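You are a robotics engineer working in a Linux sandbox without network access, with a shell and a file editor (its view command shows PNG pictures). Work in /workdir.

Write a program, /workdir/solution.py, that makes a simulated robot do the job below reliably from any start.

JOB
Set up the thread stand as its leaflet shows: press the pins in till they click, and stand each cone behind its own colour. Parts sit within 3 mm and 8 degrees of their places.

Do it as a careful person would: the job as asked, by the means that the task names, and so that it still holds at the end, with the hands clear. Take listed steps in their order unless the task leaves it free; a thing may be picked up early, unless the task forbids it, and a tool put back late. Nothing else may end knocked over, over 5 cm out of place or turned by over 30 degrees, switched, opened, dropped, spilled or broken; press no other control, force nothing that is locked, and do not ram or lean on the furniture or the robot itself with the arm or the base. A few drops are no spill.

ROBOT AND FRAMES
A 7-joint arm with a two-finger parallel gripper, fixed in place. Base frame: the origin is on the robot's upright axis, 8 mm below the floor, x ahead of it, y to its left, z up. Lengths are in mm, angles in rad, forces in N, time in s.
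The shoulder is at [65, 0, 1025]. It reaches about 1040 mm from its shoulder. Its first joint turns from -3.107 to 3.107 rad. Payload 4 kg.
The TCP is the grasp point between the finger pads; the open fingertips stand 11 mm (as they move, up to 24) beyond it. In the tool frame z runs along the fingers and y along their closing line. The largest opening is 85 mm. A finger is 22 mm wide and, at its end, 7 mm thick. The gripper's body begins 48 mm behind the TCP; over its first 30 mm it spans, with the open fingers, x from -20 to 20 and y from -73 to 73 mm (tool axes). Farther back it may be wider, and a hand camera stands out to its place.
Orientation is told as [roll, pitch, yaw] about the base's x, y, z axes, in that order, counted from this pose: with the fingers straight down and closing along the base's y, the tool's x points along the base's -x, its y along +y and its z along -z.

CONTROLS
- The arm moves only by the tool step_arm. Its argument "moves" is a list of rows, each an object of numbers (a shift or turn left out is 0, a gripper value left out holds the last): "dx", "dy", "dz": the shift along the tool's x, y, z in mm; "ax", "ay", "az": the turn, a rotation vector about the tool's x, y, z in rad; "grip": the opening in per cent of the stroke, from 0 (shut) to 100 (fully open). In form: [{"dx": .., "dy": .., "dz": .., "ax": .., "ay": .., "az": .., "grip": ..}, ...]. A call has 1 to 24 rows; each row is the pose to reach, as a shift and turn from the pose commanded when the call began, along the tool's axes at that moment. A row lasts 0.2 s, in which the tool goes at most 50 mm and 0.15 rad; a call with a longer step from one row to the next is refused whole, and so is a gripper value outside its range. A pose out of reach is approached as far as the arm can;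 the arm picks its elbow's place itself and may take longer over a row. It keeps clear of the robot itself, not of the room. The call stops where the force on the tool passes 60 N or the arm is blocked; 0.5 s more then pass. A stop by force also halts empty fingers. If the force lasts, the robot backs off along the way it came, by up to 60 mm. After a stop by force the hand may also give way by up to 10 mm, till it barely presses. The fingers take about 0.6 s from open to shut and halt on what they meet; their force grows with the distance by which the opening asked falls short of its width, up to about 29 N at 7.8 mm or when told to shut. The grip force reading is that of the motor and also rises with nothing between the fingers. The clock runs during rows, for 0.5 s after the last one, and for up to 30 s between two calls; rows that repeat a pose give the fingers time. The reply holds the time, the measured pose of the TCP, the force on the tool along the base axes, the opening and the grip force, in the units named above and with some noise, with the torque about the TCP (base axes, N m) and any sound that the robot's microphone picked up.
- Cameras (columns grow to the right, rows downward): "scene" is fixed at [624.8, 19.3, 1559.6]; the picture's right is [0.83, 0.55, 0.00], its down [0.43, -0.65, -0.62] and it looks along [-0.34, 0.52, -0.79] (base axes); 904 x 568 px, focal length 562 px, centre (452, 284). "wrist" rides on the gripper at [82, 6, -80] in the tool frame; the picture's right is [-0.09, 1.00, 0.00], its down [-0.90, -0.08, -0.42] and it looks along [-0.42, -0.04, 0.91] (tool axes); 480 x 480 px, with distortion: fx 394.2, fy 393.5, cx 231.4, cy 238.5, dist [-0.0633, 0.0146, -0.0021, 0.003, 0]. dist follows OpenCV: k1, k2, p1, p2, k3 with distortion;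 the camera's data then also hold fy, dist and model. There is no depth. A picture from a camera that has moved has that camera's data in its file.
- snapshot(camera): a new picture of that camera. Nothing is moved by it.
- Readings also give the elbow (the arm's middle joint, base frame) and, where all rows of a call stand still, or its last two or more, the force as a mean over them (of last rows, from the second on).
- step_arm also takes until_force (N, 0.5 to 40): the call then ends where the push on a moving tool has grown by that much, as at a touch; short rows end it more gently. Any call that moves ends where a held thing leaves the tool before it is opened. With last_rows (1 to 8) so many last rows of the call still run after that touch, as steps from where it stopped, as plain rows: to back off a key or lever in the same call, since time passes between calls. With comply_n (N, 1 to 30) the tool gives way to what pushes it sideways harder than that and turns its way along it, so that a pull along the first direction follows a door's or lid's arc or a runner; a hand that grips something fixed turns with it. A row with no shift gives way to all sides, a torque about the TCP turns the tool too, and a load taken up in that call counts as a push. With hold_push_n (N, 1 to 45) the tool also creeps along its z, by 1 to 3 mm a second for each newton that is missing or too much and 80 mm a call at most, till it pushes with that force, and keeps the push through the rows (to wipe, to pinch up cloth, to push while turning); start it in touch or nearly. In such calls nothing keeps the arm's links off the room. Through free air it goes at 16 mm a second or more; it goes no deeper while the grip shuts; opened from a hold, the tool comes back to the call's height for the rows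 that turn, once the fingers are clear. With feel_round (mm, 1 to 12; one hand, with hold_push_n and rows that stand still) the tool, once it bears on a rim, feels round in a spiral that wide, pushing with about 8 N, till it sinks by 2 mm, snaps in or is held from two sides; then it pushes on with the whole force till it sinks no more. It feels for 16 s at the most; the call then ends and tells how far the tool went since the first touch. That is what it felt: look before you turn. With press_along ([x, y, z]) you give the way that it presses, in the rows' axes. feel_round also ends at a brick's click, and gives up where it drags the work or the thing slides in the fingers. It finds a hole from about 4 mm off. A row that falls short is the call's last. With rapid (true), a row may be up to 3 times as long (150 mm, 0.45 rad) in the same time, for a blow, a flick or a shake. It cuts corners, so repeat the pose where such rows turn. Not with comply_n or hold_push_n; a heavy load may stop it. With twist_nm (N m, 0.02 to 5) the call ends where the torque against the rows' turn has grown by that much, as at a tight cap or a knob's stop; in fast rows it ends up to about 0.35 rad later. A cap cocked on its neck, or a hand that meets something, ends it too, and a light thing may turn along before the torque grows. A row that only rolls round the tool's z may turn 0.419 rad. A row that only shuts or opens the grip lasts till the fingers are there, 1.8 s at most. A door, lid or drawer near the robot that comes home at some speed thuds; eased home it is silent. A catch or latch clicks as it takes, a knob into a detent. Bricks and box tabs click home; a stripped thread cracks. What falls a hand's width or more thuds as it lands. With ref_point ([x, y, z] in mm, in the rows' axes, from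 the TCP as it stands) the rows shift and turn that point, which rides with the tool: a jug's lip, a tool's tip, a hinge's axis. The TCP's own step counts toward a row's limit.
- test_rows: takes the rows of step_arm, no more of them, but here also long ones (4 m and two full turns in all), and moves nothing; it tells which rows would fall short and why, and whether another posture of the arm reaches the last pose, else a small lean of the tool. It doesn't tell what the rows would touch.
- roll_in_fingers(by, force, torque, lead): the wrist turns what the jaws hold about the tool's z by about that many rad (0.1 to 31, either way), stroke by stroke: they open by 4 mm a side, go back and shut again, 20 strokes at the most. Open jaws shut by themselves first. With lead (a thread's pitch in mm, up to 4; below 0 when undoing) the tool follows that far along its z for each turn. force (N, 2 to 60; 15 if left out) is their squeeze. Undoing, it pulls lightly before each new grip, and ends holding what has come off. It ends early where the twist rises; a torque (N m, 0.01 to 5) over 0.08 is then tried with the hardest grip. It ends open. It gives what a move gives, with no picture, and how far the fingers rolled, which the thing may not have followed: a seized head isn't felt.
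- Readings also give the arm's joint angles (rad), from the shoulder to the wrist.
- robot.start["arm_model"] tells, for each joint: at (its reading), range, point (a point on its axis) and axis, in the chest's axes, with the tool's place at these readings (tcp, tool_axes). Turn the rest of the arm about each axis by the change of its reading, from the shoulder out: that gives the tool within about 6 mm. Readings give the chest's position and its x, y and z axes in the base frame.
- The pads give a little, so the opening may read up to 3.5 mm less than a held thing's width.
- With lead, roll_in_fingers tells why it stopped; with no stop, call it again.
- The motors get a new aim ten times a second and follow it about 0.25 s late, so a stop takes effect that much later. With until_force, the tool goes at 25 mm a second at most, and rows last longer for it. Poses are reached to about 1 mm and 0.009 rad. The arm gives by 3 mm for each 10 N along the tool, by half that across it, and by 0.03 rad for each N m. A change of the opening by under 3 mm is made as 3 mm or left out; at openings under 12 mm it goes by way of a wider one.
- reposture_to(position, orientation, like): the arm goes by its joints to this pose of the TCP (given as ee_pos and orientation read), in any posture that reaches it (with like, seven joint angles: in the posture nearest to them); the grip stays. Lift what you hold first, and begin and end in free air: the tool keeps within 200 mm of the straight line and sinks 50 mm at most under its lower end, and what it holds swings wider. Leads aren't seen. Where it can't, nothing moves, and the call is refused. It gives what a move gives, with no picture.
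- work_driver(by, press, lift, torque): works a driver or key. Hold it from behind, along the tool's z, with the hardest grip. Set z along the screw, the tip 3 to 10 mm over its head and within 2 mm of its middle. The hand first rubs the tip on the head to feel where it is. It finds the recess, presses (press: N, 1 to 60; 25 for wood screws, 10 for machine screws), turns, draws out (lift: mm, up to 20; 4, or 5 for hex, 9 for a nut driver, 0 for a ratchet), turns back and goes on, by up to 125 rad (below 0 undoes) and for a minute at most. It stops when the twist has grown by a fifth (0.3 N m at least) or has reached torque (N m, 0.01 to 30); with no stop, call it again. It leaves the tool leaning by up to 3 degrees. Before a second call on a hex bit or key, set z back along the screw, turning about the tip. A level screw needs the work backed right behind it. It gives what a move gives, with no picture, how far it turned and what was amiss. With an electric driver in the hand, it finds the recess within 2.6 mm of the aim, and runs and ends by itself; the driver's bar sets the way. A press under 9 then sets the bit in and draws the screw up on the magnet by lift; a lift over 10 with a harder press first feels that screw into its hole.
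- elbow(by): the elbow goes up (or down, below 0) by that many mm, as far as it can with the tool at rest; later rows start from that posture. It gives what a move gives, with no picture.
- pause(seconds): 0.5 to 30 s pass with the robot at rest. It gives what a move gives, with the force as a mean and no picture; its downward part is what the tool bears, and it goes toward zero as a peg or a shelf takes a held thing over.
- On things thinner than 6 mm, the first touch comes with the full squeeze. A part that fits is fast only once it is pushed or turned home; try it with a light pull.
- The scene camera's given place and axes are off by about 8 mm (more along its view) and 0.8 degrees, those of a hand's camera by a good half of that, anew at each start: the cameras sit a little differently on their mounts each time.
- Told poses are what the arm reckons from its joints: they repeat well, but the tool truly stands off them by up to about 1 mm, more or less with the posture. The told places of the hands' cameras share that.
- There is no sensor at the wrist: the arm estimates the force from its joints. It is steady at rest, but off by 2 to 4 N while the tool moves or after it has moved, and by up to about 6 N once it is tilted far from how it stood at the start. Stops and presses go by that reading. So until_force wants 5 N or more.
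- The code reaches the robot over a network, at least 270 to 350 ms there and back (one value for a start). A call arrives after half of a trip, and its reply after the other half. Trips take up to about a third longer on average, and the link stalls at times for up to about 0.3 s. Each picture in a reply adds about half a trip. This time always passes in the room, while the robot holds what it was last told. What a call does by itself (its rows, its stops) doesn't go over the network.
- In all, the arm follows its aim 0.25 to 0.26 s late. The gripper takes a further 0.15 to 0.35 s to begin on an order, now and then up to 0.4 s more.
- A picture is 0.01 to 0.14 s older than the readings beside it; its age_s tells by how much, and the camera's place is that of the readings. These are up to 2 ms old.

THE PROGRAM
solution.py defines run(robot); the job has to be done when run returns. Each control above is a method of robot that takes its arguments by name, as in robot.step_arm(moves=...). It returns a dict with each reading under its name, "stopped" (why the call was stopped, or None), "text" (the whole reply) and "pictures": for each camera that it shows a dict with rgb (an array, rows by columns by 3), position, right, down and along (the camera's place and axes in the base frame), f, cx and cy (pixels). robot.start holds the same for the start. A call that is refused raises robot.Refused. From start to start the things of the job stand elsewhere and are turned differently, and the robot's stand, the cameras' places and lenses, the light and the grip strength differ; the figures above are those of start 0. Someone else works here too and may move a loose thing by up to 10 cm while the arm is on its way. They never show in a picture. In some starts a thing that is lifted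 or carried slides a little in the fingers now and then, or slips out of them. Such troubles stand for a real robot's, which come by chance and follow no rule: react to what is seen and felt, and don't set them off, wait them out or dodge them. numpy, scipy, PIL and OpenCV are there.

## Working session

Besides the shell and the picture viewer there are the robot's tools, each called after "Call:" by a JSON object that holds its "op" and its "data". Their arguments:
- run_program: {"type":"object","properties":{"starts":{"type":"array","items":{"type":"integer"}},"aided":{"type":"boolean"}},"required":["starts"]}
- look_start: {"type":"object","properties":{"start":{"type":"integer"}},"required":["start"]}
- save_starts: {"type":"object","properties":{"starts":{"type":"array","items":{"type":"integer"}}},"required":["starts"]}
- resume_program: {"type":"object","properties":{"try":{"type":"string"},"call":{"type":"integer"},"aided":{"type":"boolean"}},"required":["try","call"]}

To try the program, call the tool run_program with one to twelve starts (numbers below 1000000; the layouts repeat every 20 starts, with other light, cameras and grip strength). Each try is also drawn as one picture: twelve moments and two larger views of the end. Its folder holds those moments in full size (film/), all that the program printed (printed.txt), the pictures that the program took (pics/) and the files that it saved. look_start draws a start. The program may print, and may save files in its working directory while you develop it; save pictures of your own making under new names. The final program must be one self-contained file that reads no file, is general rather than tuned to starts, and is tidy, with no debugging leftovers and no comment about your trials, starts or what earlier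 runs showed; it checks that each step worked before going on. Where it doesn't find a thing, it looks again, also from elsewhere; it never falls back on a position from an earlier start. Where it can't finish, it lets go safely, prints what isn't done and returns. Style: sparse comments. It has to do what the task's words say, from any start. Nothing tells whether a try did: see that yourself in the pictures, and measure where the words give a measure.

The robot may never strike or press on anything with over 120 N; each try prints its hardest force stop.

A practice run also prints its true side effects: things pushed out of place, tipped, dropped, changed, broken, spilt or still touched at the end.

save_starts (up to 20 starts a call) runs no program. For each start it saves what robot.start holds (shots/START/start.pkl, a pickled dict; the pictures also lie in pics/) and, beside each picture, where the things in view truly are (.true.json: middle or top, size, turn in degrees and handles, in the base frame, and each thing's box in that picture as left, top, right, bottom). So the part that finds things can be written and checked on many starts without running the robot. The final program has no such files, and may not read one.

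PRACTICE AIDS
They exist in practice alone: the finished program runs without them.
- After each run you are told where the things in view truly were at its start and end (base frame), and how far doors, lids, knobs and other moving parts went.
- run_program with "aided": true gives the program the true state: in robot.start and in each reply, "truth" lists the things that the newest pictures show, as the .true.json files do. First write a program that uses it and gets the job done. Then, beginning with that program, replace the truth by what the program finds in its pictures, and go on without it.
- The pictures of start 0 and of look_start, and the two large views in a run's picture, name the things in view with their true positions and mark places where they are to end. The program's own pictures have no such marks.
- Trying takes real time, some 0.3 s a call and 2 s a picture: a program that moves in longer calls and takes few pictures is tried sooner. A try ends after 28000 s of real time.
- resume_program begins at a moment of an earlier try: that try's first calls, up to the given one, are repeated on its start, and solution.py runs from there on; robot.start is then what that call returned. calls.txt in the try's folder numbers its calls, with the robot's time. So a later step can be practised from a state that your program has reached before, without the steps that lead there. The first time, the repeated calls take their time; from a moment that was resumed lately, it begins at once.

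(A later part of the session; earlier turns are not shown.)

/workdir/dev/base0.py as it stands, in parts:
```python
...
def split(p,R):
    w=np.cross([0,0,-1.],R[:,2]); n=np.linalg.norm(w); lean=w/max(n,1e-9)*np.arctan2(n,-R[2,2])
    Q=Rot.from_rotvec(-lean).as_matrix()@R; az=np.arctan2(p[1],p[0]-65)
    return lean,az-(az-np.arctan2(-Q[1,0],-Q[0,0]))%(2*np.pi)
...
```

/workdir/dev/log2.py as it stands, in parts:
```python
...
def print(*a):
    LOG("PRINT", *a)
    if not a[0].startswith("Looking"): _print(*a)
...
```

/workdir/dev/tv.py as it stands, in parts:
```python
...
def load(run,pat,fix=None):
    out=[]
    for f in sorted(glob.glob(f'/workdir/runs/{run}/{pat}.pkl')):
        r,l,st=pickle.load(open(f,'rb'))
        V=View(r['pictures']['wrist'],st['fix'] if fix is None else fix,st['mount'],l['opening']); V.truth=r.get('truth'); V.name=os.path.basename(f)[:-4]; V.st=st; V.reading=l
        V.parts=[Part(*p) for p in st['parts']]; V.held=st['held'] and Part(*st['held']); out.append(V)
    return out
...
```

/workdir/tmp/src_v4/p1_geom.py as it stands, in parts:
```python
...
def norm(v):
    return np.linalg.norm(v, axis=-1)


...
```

View /workdir/runs/033_start404/film.png

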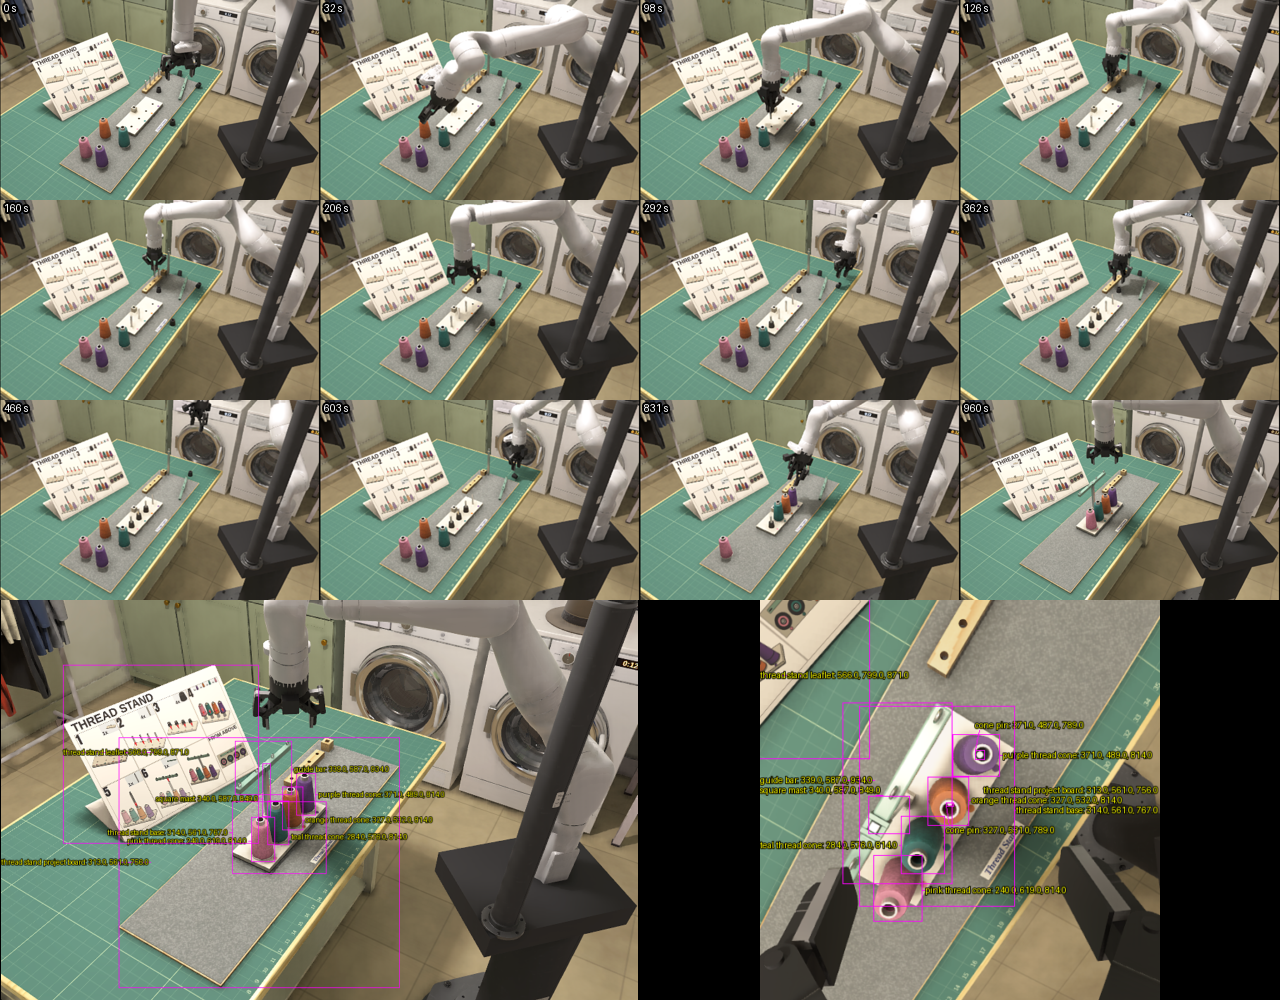

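Call:
{"op": "run_program", "data": {"starts": [410,411,412,413,414,415,416,417,418,419], "aided": false}}

```text
start 410: the program ran to its end; ended at 678 s after 339 calls; force stops 0; side effects: none; picture: runs/034_start410/film.png
truly, at the start (base frame, mm): cone holder middle [272.0, 501.0, 757.0], turned -158.0 degrees; pink thread cone middle [222.0, 849.0, 795.0], turned -23.0 degrees; cone holder middle [321.0, 445.0, 757.0], turned 12.0 degrees; teal thread cone middle [203.0, 678.0, 795.0], turned -31.0 degrees; cone holder middle [664.0, 406.0, 757.0], turned -67.0 degrees; orange thread cone middle [302.0, 750.0, 795.0], turned -30.0 degrees; cone holder middle [611.0, 302.0, 757.0], turned 90.0 degrees; purple thread cone middle [129.0, 764.0, 795.0], turned -60.0 degrees; square mast middle [657.0, 325.0, 831.0], turned 146.0 degrees; guide bar middle [462.0, 260.0, 755.0], turned -180.0 degrees; cone pin middle [557.0, 465.0, 780.0], turned 173.0 degrees; cone pin middle [586.0, 430.0, 780.0], turned 68.0 degrees; cone pin middle [615.0, 395.0, 780.0], turned 88.0 degrees; cone pin middle [644.0, 360.0, 780.0], turned 3.0 degrees; thread stand base middle [377.0, 549.0, 764.0], turned -50.0 degrees; thread stand project board middle [377.0, 549.0, 753.0], turned -50.0 degrees
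truly, at the end (base frame, mm): pink thread cone middle [307.0, 613.0, 812.0], turned -86.0 degrees; cone holder middle [387.0, 517.0, 774.0], turned -4.0 degrees; teal thread cone middle [348.0, 566.0, 812.0], turned -30.0 degrees; orange thread cone middle [388.0, 518.0, 812.0], turned 0.0 degrees; purple thread cone middle [428.0, 470.0, 812.0], turned -59.0 degrees; square mast middle [406.0, 573.0, 848.0], turned 130.0 degrees; guide bar middle [406.0, 573.0, 933.0], turned 130.0 degrees; cone pin middle [388.0, 517.0, 786.0], turned 88.0 degrees; cone pin middle [428.0, 469.0, 786.0], turned 3.0 degrees; thread stand base middle [377.0, 549.0, 764.0], turned -50.0 degrees; thread stand project board middle [377.0, 549.0, 753.0], turned -50.0 degrees; thread stand leaflet middle [620.0, 803.0, 868.0], turned -31.0 degrees
The thread stand is set up.

start 411: the program ran to its end; ended at 762 s after 352 calls; force stops 0; side effects: none; picture: runs/034_start411/film.png
truly, at the start (base frame, mm): cone holder middle [439.0, 548.0, 750.0], turned 149.0 degrees; pink thread cone middle [118.0, 724.0, 791.0], turned 167.0 degrees; cone holder middle [295.0, 286.0, 746.0], turned -75.0 degrees; teal thread cone middle [144.0, 604.0, 791.0], turned -146.0 degrees; cone holder middle [495.0, 239.0, 754.0], turned 4.0 degrees; orange thread cone middle [201.0, 655.0, 791.0], turned 149.0 degrees; cone holder middle [703.0, 286.0, 746.0], turned -136.0 degrees; purple thread cone middle [55.0, 672.0, 791.0], turned -30.0 degrees; square mast middle [620.0, 272.0, 827.0], turned 124.0 degrees; guide bar middle [549.0, 155.0, 752.0], turned -91.0 degrees; cone pin middle [496.0, 418.0, 777.0], turned 136.0 degrees; cone pin middle [530.0, 387.0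, 777.0], turned -37.0 degrees; cone pin middle [563.0, 357.0, 777.0], turned 47.0 degrees; cone pin middle [596.0, 326.0, 777.0], turned -34.0 degrees; thread stand project board middle [307.0, 476.0, 750.0], turned -42.0 degrees; thread stand base middle [307.0, 476.0, 761.0], turned -42.0 degrees
truly, at the end (base frame, mm): pink thread cone middle [230.0, 531.0, 808.0], turned -165.0 degrees; teal thread cone middle [276.0, 489.0, 808.0], turned -146.0 degrees; orange thread cone middle [323.0, 446.0, 808.0], turned 136.0 degrees; purple thread cone middle [368.0, 405.0, 808.0], turned 28.0 degrees; square mast middle [332.0, 503.0, 844.0], turned 138.0 degrees; guide bar middle [332.0, 504.0, 929.0], turned -42.0 degrees; cone pin middle [368.0, 405.0, 783.0], turned -34.0 degrees; thread stand base middle [307.0, 476.0, 761.0], turned -42.0 degrees; thread stand project board middle [307.0, 476.0, 750.0], turned -42.0 degrees; thread stand leaflet middle [533.0, 707.0, 865.0], turned -59.0 degrees
Looking again: the cone is not where it was.
The thread stand is set up.

start 412: the program ran to its end; ended at 546 s after 252 calls; force stops 0; side effects: none; picture: runs/034_start412/film.png
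truly, at the start (base frame, mm): cone holder middle [293.0, 337.0, 765.0], turned -34.0 degrees; pink thread cone middle [130.0, 731.0, 803.0], turned -119.0 degrees; cone holder middle [388.0, 535.0, 765.0], turned -160.0 degrees; teal thread cone middle [158.0, 584.0, 803.0], turned -179.0 degrees; cone holder middle [675.0, 219.0, 758.0], turned -35.0 degrees; orange thread cone middle [220.0, 632.0, 803.0], turned 22.0 degrees; cone holder middle [511.0, 216.0, 765.0], turned -162.0 degrees; purple thread cone middle [60.0, 645.0, 803.0], turned -162.0 degrees; square mast middle [635.0, 257.0, 839.0], turned 137.0 degrees; guide bar middle [426.0, 165.0, 764.0], turned -64.0 degrees; cone pin middle [496.0, 393.0, 789.0], turned 109.0 degrees; cone pin middle [529.0, 361.0, 789.0], turned -11.0 degrees; cone pin middle [561.0, 329.0, 789.0], turned -91.0 degrees; cone pin middle [594.0, 297.0, 789.0], turned -178.0 degrees; thread stand base middle [308.0, 457.0, 773.0], turned -44.0 degrees; thread stand project board middle [308.0, 457.0, 761.0], turned -44.0 degrees
truly, at the end (base frame, mm): pink thread cone middle [233.0, 515.0, 820.0], turned -61.0 degrees; teal thread cone middle [279.0, 471.0, 820.0], turned -175.0 degrees; orange thread cone middle [323.0, 427.0, 820.0], turned -25.0 degrees; purple thread cone middle [367.0, 384.0, 820.0], turned -162.0 degrees; square mast middle [335.0, 484.0, 856.0], turned 135.0 degrees; guide bar middle [335.0, 485.0, 942.0], turned -44.0 degrees; cone pin middle [323.0, 427.0, 795.0], turned -75.0 degrees; cone pin middle [367.0, 384.0, 795.0], turned 167.0 degrees; thread stand base middle [309.0, 457.0, 773.0], turned -44.0 degrees; thread stand project board middle [308.0, 457.0, 761.0], turned -44.0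 degrees; thread stand leaflet middle [434.0, 735.0, 876.0], turned -34.0 degrees
The thread stand is set up.

start 413: the program ran to its end; ended at 651 s after 283 calls; force stops 0; side effects: none; picture: runs/034_start413/film.png
truly, at the start (base frame, mm): cone holder middle [382.0, 393.0, 752.0], turned 47.0 degrees; pink thread cone middle [32.0, 778.0, 790.0], turned 17.0 degrees; cone holder middle [304.0, 335.0, 752.0], turned 157.0 degrees; teal thread cone middle [66.0, 598.0, 790.0], turned -83.0 degrees; cone holder middle [569.0, 369.0, 752.0], turned 79.0 degrees; orange thread cone middle [146.0, 673.0, 790.0], turned 97.0 degrees; cone holder middle [542.0, 257.0, 752.0], turned -86.0 degrees; purple thread cone middle [1.0, 679.0, 790.0], turned -71.0 degrees; square mast middle [584.0, 298.0, 826.0], turned 137.0 degrees; guide bar middle [438.0, 199.0, 751.0], turned -65.0 degrees; cone pin middle [442.0, 430.0, 776.0], turned -112.0 degrees; cone pin middle [475.0, 400.0, 776.0], turned 143.0 degrees; cone pin middle [508.0, 369.0, 776.0], turned 134.0 degrees; cone pin middle [541.0, 338.0, 776.0], turned -40.0 degrees; thread stand base middle [252.0, 491.0, 760.0], turned -43.0 degrees; thread stand project board middle [252.0, 491.0, 749.0], turned -43.0 degrees
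truly, at the end (base frame, mm): pink thread cone middle [176.0, 547.0, 807.0], turned 83.0 degrees; teal thread cone middle [223.0, 504.0, 807.0], turned -82.0 degrees; orange thread cone middle [267.0, 462.0, 807.0], turned 97.0 degrees; purple thread cone middle [312.0, 419.0, 807.0], turned -70.0 degrees; square mast middle [278.0, 518.0, 843.0], turned 137.0 degrees; guide bar middle [278.0, 519.0, 929.0], turned -43.0 degrees; cone pin middle [267.0, 461.0, 782.0], turned 134.0 degrees; cone pin middle [313.0, 419.0, 782.0], turned -55.0 degrees; thread stand base middle [252.0, 491.0, 760.0], turned -43.0 degrees; thread stand project board middle [252.0, 491.0, 749.0], turned -43.0 degrees; thread stand leaflet middle [424.0, 763.0, 863.0], turned -55.0 degrees
Looking again: the cone slipped out of the fingers.
The thread stand is set up.

start 414: the program ran to its end; ended at 661 s after 285 calls; force stops 0; side effects: none; picture: runs/034_start414/film.png
truly, at the start (base frame, mm): cone holder middle [457.0, 565.0, 759.0], turned 56.0 degrees; pink thread cone middle [54.0, 746.0, 804.0], turned -67.0 degrees; cone holder middle [299.0, 380.0, 766.0], turned -16.0 degrees; teal thread cone middle [100.0, 591.0, 804.0], turned 9.0 degrees; cone holder middle [577.0, 266.0, 766.0], turned 70.0 degrees; orange thread cone middle [161.0, 697.0, 804.0], turned 43.0 degrees; cone holder middle [429.0, 195.0, 759.0], turned -76.0 degrees; purple thread cone middle [5.0, 687.0, 804.0], turned 145.0 degrees; square mast middle [601.0, 328.0, 839.0], turned 152.0 degrees; guide bar middle [493.0, 232.0, 765.0], turned -75.0 degrees; cone pin middle [465.0, 469.0, 790.0], turned -44.0 degrees; cone pin middle [500.0, 441.0, 790.0], turned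 -27.0 degrees; cone pin middle [535.0, 413.0, 790.0], turned -162.0 degrees; cone pin middle [570.0, 385.0, 790.0], turned 146.0 degrees
truly, at the end (base frame, mm): pink thread cone middle [193.0, 564.0, 821.0], turned -38.0 degrees; teal thread cone middle [241.0, 526.0, 821.0], turned 14.0 degrees; orange thread cone middle [290.0, 487.0, 821.0], turned 97.0 degrees; purple thread cone middle [338.0, 449.0, 821.0], turned 147.0 degrees; square mast middle [296.0, 544.0, 856.0], turned 141.0 degrees; guide bar middle [296.0, 544.0, 941.0], turned -39.0 degrees; cone pin middle [290.0, 487.0, 795.0], turned -162.0 degrees; cone pin middle [338.0, 448.0, 796.0], turned 146.0 degrees; thread stand base middle [274.0, 515.0, 774.0], turned -39.0 degrees; thread stand project board middle [273.0, 514.0, 763.0], turned -39.0 degrees; thread stand leaflet middle [506.0, 790.0, 878.0], turned -31.0 degrees
Looking again: the bar slipped out of the fingers.
The thread stand is set up.

start 415: the program ran to its end; ended at 577 s after 256 calls; force stops 0; side effects: none; picture: runs/034_start415/film.png
truly, at the start (base frame, mm): cone holder middle [324.0, 617.0, 761.0], turned 60.0 degrees; pink thread cone middle [-10.0, 778.0, 805.0], turned 151.0 degrees; cone holder middle [411.0, 534.0, 761.0], turned -36.0 degrees; teal thread cone middle [48.0, 603.0, 805.0], turned -171.0 degrees; cone holder middle [597.0, 379.0, 764.0], turned -117.0 degrees; orange thread cone middle [106.0, 668.0, 805.0], turned -52.0 degrees; cone holder middle [479.0, 302.0, 768.0], turned 177.0 degrees; purple thread cone middle [-45.0, 672.0, 805.0], turned 69.0 degrees; square mast middle [543.0, 344.0, 840.0], turned 153.0 degrees; guide bar middle [519.0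, 181.0, 759.0], turned -122.0 degrees; cone pin middle [418.0, 447.0, 791.0], turned 78.0 degrees; cone pin middle [453.0, 419.0, 791.0], turned -87.0 degrees; cone pin middle [487.0, 391.0, 791.0], turned 96.0 degrees; cone pin middle [522.0, 363.0, 791.0], turned 44.0 degrees; thread stand base middle [229.0, 494.0, 776.0], turned -39.0 degrees; thread stand project board middle [229.0, 494.0, 764.0], turned -39.0 degrees
truly, at the end (base frame, mm): pink thread cone middle [150.0, 544.0, 822.0], turned -165.0 degrees; teal thread cone middle [198.0, 505.0, 822.0], turned -169.0 degrees; orange thread cone middle [246.0, 467.0, 822.0], turned -51.0 degrees; purple thread cone middle [293.0, 428.0, 822.0], turned 67.0 degrees; square mast middle [252.0, 523.0, 857.0], turned 141.0 degrees; guide bar middle [252.0, 523.0, 941.0], turned -39.0 degrees; cone pin middle [246.0, 466.0, 797.0], turned 98.0 degrees; cone pin middle [293.0, 428.0, 797.0], turned 43.0 degrees; thread stand base middle [229.0, 494.0, 776.0], turned -39.0 degrees; thread stand project board middle [229.0, 494.0, 764.0], turned -39.0 degrees; thread stand leaflet middle [438.0, 735.0, 879.0], turned -47.0 degrees
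The thread stand is set up.

start 416: the program ran to its end; ended at 673 s after 318 calls; force stops 0; side effects: none; picture: runs/034_start416/film.png
truly, at the start (base frame, mm): cone holder middle [289.0, 423.0, 757.0], turned -61.0 degrees; pink thread cone middle [128.0, 855.0, 795.0], turned -153.0 degrees; cone holder middle [424.0, 625.0, 757.0], turned 7.0 degrees; teal thread cone middle [128.0, 692.0, 795.0], turned -137.0 degrees; cone holder middle [604.0, 271.0, 749.0], turned -100.0 degrees; orange thread cone middle [199.0, 762.0, 795.0], turned -115.0 degrees; cone holder middle [598.0, 353.0, 757.0], turned -114.0 degrees; purple thread cone middle [67.0, 760.0, 795.0], turned -130.0 degrees; square mast middle [641.0, 380.0, 830.0], turned 136.0 degrees; guide bar middle [468.0, 264.0, 756.0], turned -116.0 degrees; cone pin middle [502.0, 514.0, 781.0], turned -2.0 degrees; cone pin middle [535.0, 483.0, 781.0], turned -171.0 degrees; cone pin middle [567.0, 451.0, 781.0], turned -103.0 degrees; cone pin middle [600.0, 420.0, 781.0], turned -59.0 degrees; thread stand base middle [315.0, 577.0, 765.0], turned -44.0 degrees; thread stand project board middle [315.0, 576.0, 753.0], turned -44.0 degrees
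truly, at the end (base frame, mm): pink thread cone middle [240.0, 633.0, 812.0], turned 144.0 degrees; teal thread cone middle [286.0, 590.0, 812.0], turned -137.0 degrees; orange thread cone middle [329.0, 547.0, 812.0], turned -114.0 degrees; purple thread cone middle [375.0, 503.0, 812.0], turned -131.0 degrees; square mast middle [341.0, 604.0, 847.0], turned 136.0 degrees; guide bar middle [341.0, 604.0, 932.0], turned 137.0 degrees; cone pin middle [329.0, 547.0, 786.0], turned -103.0 degrees; cone pin middle [374.0, 504.0, 787.0], turned -60.0 degrees; thread stand base middle [315.0, 577.0, 765.0], turned -44.0 degrees; thread stand project board middle [315.0, 576.0, 753.0], turned -44.0 degrees; thread stand leaflet middle [511.0, 842.0, 868.0], turned -59.0 degrees
The thread stand is set up.

start 417: the program ran to its end; ended at 651 s after 285 calls; force stops 0; side effects: none; picture: runs/034_start417/film.png
truly, at the start (base frame, mm): cone holder middle [367.0, 634.0, 763.0], turned -111.0 degrees; pink thread cone middle [141.0, 751.0, 807.0], turned 110.0 degrees; cone holder middle [407.0, 329.0, 770.0], turned 178.0 degrees; teal thread cone middle [127.0, 612.0, 807.0], turned 106.0 degrees; cone holder middle [531.0, 298.0, 770.0], turned 85.0 degrees; orange thread cone middle [205.0, 666.0, 807.0], turned -73.0 degrees; cone holder middle [596.0, 176.0, 763.0], turned 88.0 degrees; purple thread cone middle [41.0, 676.0, 807.0], turned 103.0 degrees; square mast middle [596.0, 297.0, 842.0], turned 125.0 degrees; guide bar middle [402.0, 233.0, 768.0], turned -42.0 degrees; cone pin middle [479.0, 410.0, 793.0], turned -63.0 degrees; cone pin middle [509.0, 377.0, 793.0], turned 77.0 degrees; cone pin middle [539.0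, 345.0, 793.0], turned -10.0 degrees; cone pin middle [569.0, 312.0, 793.0], turned 117.0 degrees; thread stand base middle [298.0, 483.0, 777.0], turned -47.0 degrees; thread stand project board middle [298.0, 482.0, 766.0], turned -47.0 degrees
truly, at the end (base frame, mm): pink thread cone middle [227.0, 542.0, 824.0], turned 155.0 degrees; teal thread cone middle [269.0, 498.0, 824.0], turned 109.0 degrees; orange thread cone middle [310.0, 452.0, 824.0], turned -43.0 degrees; purple thread cone middle [352.0, 407.0, 824.0], turned 118.0 degrees; square mast middle [324.0, 508.0, 859.0], turned 133.0 degrees; guide bar middle [325.0, 508.0, 943.0], turned -47.0 degrees; cone pin middle [310.0, 453.0, 799.0], turned 7.0 degrees; cone pin middle [351.0, 407.0, 799.0], turned 117.0 degrees; thread stand base middle [298.0, 483.0, 777.0], turned -47.0 degrees; thread stand project board middle [298.0, 482.0, 766.0], turned -47.0 degrees; thread stand leaflet middle [568.0, 656.0, 881.0], turned -38.0 degrees
Looking again: the holder slipped out of the fingers.
The thread stand is set up.

start 418: the program ran to its end; ended at 554 s after 255 calls; force stops 0; side effects: none; picture: runs/034_start418/film.png
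truly, at the start (base frame, mm): cone holder middle [420.0, 513.0, 765.0], turned -111.0 degrees; pink thread cone middle [101.0, 814.0, 804.0], turned -87.0 degrees; cone holder middle [499.0, 468.0, 760.0], turned -104.0 degrees; teal thread cone middle [115.0, 628.0, 804.0], turned -168.0 degrees; cone holder middle [476.0, 250.0, 765.0], turned 164.0 degrees; orange thread cone middle [172.0, 725.0, 804.0], turned 38.0 degrees; cone holder middle [368.0, 190.0, 765.0], turned -10.0 degrees; purple thread cone middle [-3.0, 760.0, 804.0], turned 79.0 degrees; square mast middle [573.0, 268.0, 842.0], turned 129.0 degrees; guide bar middle [416.0, 179.0, 763.0], turned 120.0 degrees; cone pin middle [447.0, 426.0, 789.0], turned -67.0 degrees; cone pin middle [476.0, 389.0, 789.0], turned -8.0 degrees; cone pin middle [506.0, 352.0, 789.0], turned 147.0 degrees; cone pin middle [536.0, 315.0, 789.0], turned 173.0 degrees; thread stand base middle [260.0, 518.0, 773.0], turned -51.0 degrees; thread stand project board middle [260.0, 517.0, 761.0], turned -51.0 degrees
truly, at the end (base frame, mm): pink thread cone middle [189.0, 586.0, 822.0], turned 167.0 degrees; teal thread cone middle [230.0, 535.0, 822.0], turned -168.0 degrees; orange thread cone middle [270.0, 484.0, 822.0], turned 96.0 degrees; purple thread cone middle [311.0, 434.0, 822.0], turned 95.0 degrees; square mast middle [290.0, 542.0, 860.0], turned 129.0 degrees; guide bar middle [290.0, 542.0, 949.0], turned 129.0 degrees; cone pin middle [271.0, 484.0, 795.0], turned 148.0 degrees; cone pin middle [311.0, 433.0, 795.0], turned 173.0 degrees; thread stand base middle [260.0, 517.0, 773.0], turned -51.0 degrees; thread stand project board middle [260.0, 517.0, 761.0], turned -51.0 degrees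; thread stand leaflet middle [526.0, 714.0, 875.0], turned -54.0 degrees
The thread stand is set up.

start 419: the program ran to its end; ended at 571 s after 259 calls; force stops 0; side effects: none; picture: runs/034_start419/film.png
truly, at the start (base frame, mm): cone holder middle [474.0, 484.0, 767.0], turned 154.0 degrees; pink thread cone middle [47.0, 833.0, 806.0], turned 102.0 degrees; cone holder middle [288.0, 653.0, 767.0], turned -53.0 degrees; teal thread cone middle [40.0, 712.0, 806.0], turned 88.0 degrees; cone holder middle [434.0, 213.0, 767.0], turned -98.0 degrees; orange thread cone middle [98.0, 773.0, 806.0], turned 6.0 degrees; cone holder middle [532.0, 432.0, 767.0], turned 151.0 degrees; purple thread cone middle [-48.0, 794.0, 806.0], turned -59.0 degrees; square mast middle [538.0, 361.0, 843.0], turned 136.0 degrees; guide bar middle [340.0, 347.0, 766.0], turned -120.0 degrees; cone pin middle [396.0, 499.0, 792.0], turned 86.0 degrees; cone pin middle [429.0, 467.0, 792.0], turned -33.0 degrees; cone pin middle [462.0, 435.0, 792.0], turned 45.0 degrees; cone pin middle [495.0, 402.0, 792.0], turned -117.0 degrees; thread stand base middle [204.0, 565.0, 775.0], turned -44.0 degrees; thread stand project board middle [204.0, 565.0, 764.0], turned -44.0 degrees
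truly, at the end (base frame, mm): pink thread cone middle [127.0, 623.0, 823.0], turned 13.0 degrees; teal thread cone middle [173.0, 579.0, 823.0], turned 89.0 degrees; orange thread cone middle [219.0, 535.0, 823.0], turned 35.0 degrees; purple thread cone middle [265.0, 490.0, 823.0], turned -43.0 degrees; square mast middle [230.0, 592.0, 860.0], turned 136.0 degrees; guide bar middle [230.0, 593.0, 947.0], turned 135.0 degrees; cone pin middle [218.0, 534.0, 797.0], turned 44.0 degrees; cone pin middle [264.0, 490.0, 797.0], turned -132.0 degrees; thread stand base middle [204.0, 565.0, 775.0], turned -44.0 degrees; thread stand project board middle [204.0, 565.0, 764.0], turned -44.0 degrees; thread stand leaflet middle [364.0, 800.0, 878.0], turned -45.0 degrees
The thread stand is set up.
```

```bash
cd /workdir && ls runs/034_start410 runs/034_start410/film && ls runs/034_start410/pics | tail -4 && sed -n 20,34p runs/034_start410/calls.txt | cut -c1-250; for r in runs/03[34]_*; do echo $r $(grep -ci "click\|snap[^s]" $r/calls.txt) $(grep -ci "thud" $r/calls.txt); done
```

```text
runs/034_start410:
calls.txt
film
film.png
pics
printed.txt
solution.py

runs/034_start410/film:
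00_0s.png
01_31s.png
02_84s.png
03_109s.png
04_136s.png
05_171s.png
06_227s.png
07_285s.png
08_356s.png
09_448s.png
10_561s.png
11_678s.png
381_wrist.json
381_wrist.png
383_wrist.json
383_wrist.png
20 39.7 s snapshot
21 42.2 s step_arm
22 42.5 s snapshot
23 45.0 s step_arm
24 45.2 s snapshot
25 49.7 s step_arm
26 50.0 s snapshot
27 84.4 s step_arm
28 84.7 s snapshot
29 86.0 s step_arm
30 89.8 s step_arm
31 91.6 s step_arm
32 93.4 s step_arm
33 96.9 s step_arm
34 97.2 s snapshot
runs/033_start400 0 0
runs/033_start401 0 0
runs/033_start402 0 0
runs/033_start403 0 0
runs/033_start404 0 0
runs/033_start405 0 0
runs/033_start406 0 0
runs/033_start407 0 0
runs/033_start408 0 0
runs/033_start409 0 0
runs/034_start410 0 0
runs/034_start411 0 0
runs/034_start412 0 0
runs/034_start413 0 0
runs/034_start414 0 0
runs/034_start415 0 0
runs/034_start416 0 0
runs/034_start417 0 0
runs/034_start418 0 0
runs/034_start419 0 0
```

```bash
cd /workdir && python - <<'E'
import glob,cv2,numpy as np
runs=sorted(glob.glob('runs/03[34]_*'))
tiles=[]
for r in runs:
    ps=sorted(glob.glob(r+'/pics/*_wrist.png'))
    im=cv2.imread(ps[-2])
    im=cv2.resize(im[60:380,120:480],(360,320))
    cv2.putText(im,r[-3:],(5,20),0,0.7,(0,0,255),2)
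    tiles.append(im)
cv2.imwrite('tmp/ends.png',np.vstack([np.hstack(tiles[i:i+5]) for i in range(0,20,5)]))
E
cmp solution.py runs/034_start410/solution.py && echo same
```

```text
same
```

View /workdir/tmp/ends.png

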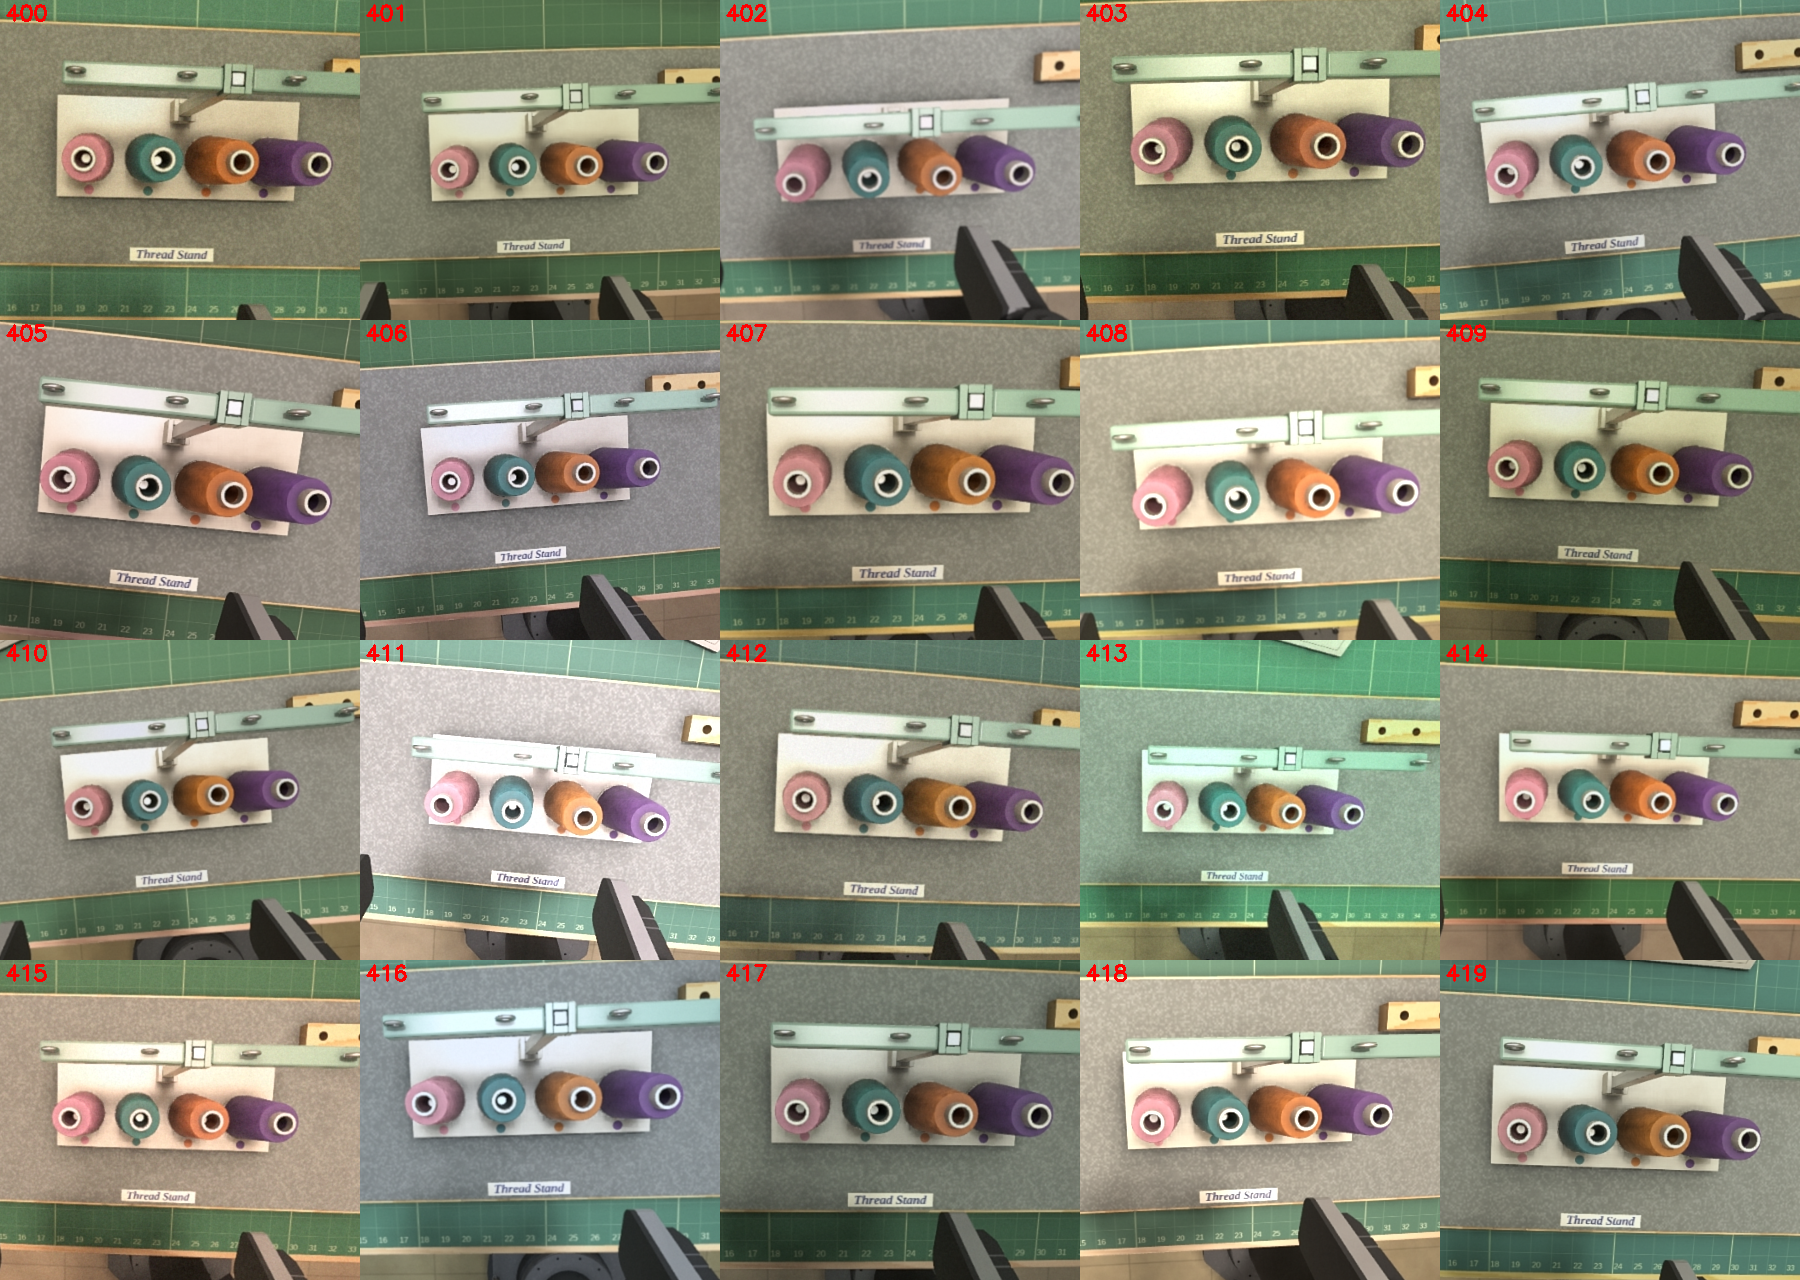

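```bash
cd /workdir && cat > tmp/meas.py <<'E'
import numpy as np,glob,json,cv2
from scipy.optimize import least_squares
D={ # base(x,y,z,deg); cones; mast; bar; teal at start
400:"282 561 777 -45 209 618 823 253 575 823 296 532 823 339 489 823 308 587 859 309 587 943 101 687",
401:"326 438 775 -46 251 498 823 297 453 823 340 407 823 385 362 823 353 464 859 353 464 946 151 551",
402:"287 546 776 -52 219 613 825 259 564 825 297 514 825 338 465 825 317 570 861 317 569 949 112 688",
403:"522 261 778 -88 506 358 827 509 293 827 512 227 827 514 163 827 561 263 865 560 263 954 444 491",
404:"314 561 767 -45 240 619 814 284 576 814 327 532 814 371 489 814 340 587 849 339 587 934 159 665",
405:"266 517 775 -40 185 569 823 234 528 823 282 489 823 330 449 823 290 546 859 290 546 945 76 599",
406:"241 529 775 -50 173 594 822 213 546 822 253 498 822 293 452 822 269 554 858 269 554 943 95 663",
407:"312 529 772 -45 235 590 822 281 544 822 327 498 822 372 450 822 340 556 860 340 556 950 105 651",
408:"375 486 764 -50 302 555 813 346 504 813 387 454 813 430 402 813 405 512 851 405 511 941 194 637",
409:"402 519 775 -49 329 582 823 372 534 823 412 487 823 454 440 823 430 544 859 430 544 946 220 628",
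410:"377 549 764 -50 307 613 812 348 566 812 388 518 812 428 470 812 406 573 848 406 573 933 203 678",
411:"307 476 761 -42 230 531 808 276 489 808 323 446 808 368 405 808 332 503 844 332 504 929 144 604",
412:"309 457 773 -44 233 515 820 279 471 820 323 427 820 367 384 820 335 484 856 335 485 942 158 584",
413:"252 491 760 -43 176 547 807 223 504 807 267 462 807 312 419 807 278 518 843 278 519 929 66 598",
414:"274 515 774 -39 193 564 821 241 526 821 290 487 821 338 449 821 296 544 856 296 544 941 100 591",
415:"229 494 776 -39 150 544 822 198 505 822 246 467 822 293 428 822 252 523 857 252 523 941 48 603",
416:"315 577 765 -44 240 633 812 286 590 812 329 547 812 375 503 812 341 604 847 341 604 932 128 692",
417:"298 483 777 -47 227 542 824 269 498 824 310 452 824 352 407 824 324 508 859 325 508 943 127 612",
418:"260 517 773 -51 189 586 822 230 535 822 270 484 822 311 434 822 290 542 860 290 542 949 115 628",
419:"204 565 775 -44 127 623 823 173 579 823 219 535 823 265 490 823 230 592 860 230 593 947 40 712"}
L=np.array([[x,-13,50] for x in(-99,-33,33,99)]+[[0,39,88],[0,39,178.5]])
tiles=[]
for s,t in D.items():
    v=np.array(t.split(),float);b=v[:3];P=v[4:22].reshape(6,3)
    def f(x):
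        c,n=np.cos(x[0]),np.sin(x[0])
        return (b+x[1]*L@np.array([[c,-n,0],[n,c,0],[0,0,1]]).T-P).ravel()
    a=np.radians(v[3]);r=least_squares(f,[a,1],bounds=([a-.009,.8],[a+.009,1.2]))
    print(s,round(r.x[1],3),np.linalg.norm(r.fun.reshape(6,3),axis=1).round(1))
    ps=sorted(glob.glob(f'runs/03[34]_start{s}/pics/*_wrist.png'))
    for i,p in enumerate(ps):
        j=json.load(open(p[:-3]+'json'))
        R=np.array([j['right'],j['down'],j['along']]).T
        M=np.array([[-0.09,1,0],[-.9,-.08,-.42],[-.42,-.04,.91]]).T
        tcp=np.array(j['position'])-R@M.T@[82,6,-80]
        if i>30 and np.linalg.norm(tcp[:2]-v[22:])<40 and tcp[2]<b[2]+160: break
    im=cv2.resize(cv2.imread(ps[i-1]),(340,340));cv2.putText(im,str(s),(5,20),0,0.7,(0,0,255),2);tiles.append(im)
cv2.imwrite('tmp/mid.png',np.vstack([np.hstack(tiles[i:i+5]) for i in range(0,20,5)]))
E
python tmp/meas.py
```

```text
400 0.927 [1.  1.5 1.5 1.5 0.7 1.6]
401 0.959 [1.  2.3 0.8 1.6 0.5 0.3]
402 0.966 [1.6 2.  1.  2.2 0.7 0.8]
403 0.985 [1.1 1.2 1.7 0.6 0.8 0.5]
404 0.934 [1.3 1.9 1.4 1.9 0.4 0.8]
405 0.953 [1.4 0.6 1.7 1.9 0.5 0.5]
406 0.94 [2.5 1.9 1.4 2.2 1.3 1.3]
407 0.995 [1.3 1.4 1.9 0.5 0.6 0.6]
408 0.993 [2.  2.3 1.8 1.9 1.2 0.4]
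409 0.957 [1.2 0.6 1.5 1.2 0.5 0.4]
410 0.95 [0.5 1.3 1.1 1.  0.8 0.8]
411 0.942 [1.1 1.1 1.3 1.  0.3 0.9]
412 0.946 [1.4 1.4 0.7 1.3 0.7 1.7]
413 0.944 [0.9 2.2 1.5 1.1 0.8 1.5]
414 0.936 [1.3 1.8 1.  1.5 0.9 0.8]
415 0.925 [1.8 1.2 1.8 1.1 1.1 1. ]
416 0.939 [0.5 1.8 0.3 1.7 1.1 1. ]
417 0.931 [0.8 1.1 0.5 0.5 0.7 0.5]
418 0.985 [1.  0.8 0.6 1.1 1.  1. ]
419 0.964 [1.  1.2 1.3 0.9 0.2 0.9]
```

View /workdir/tmp/mid.png

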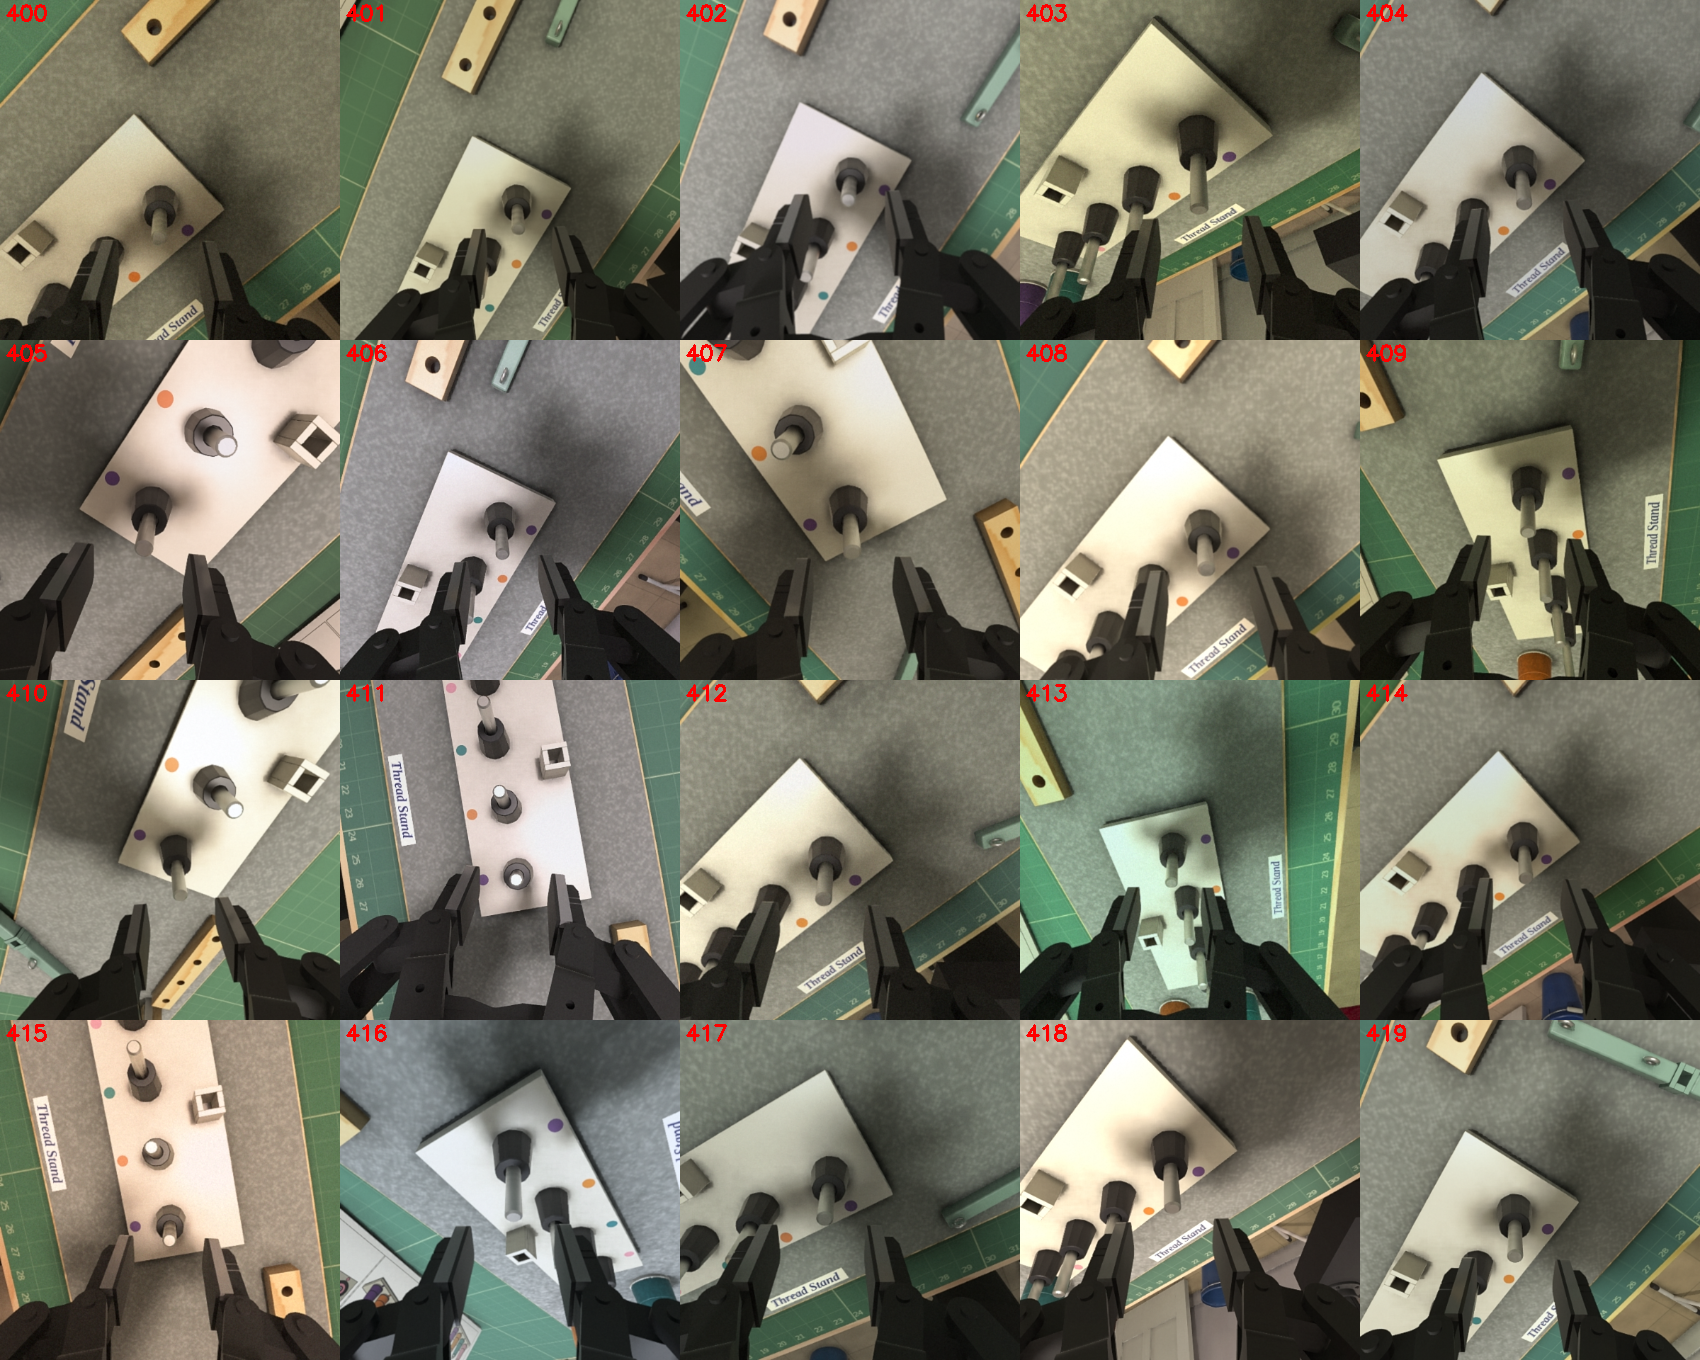

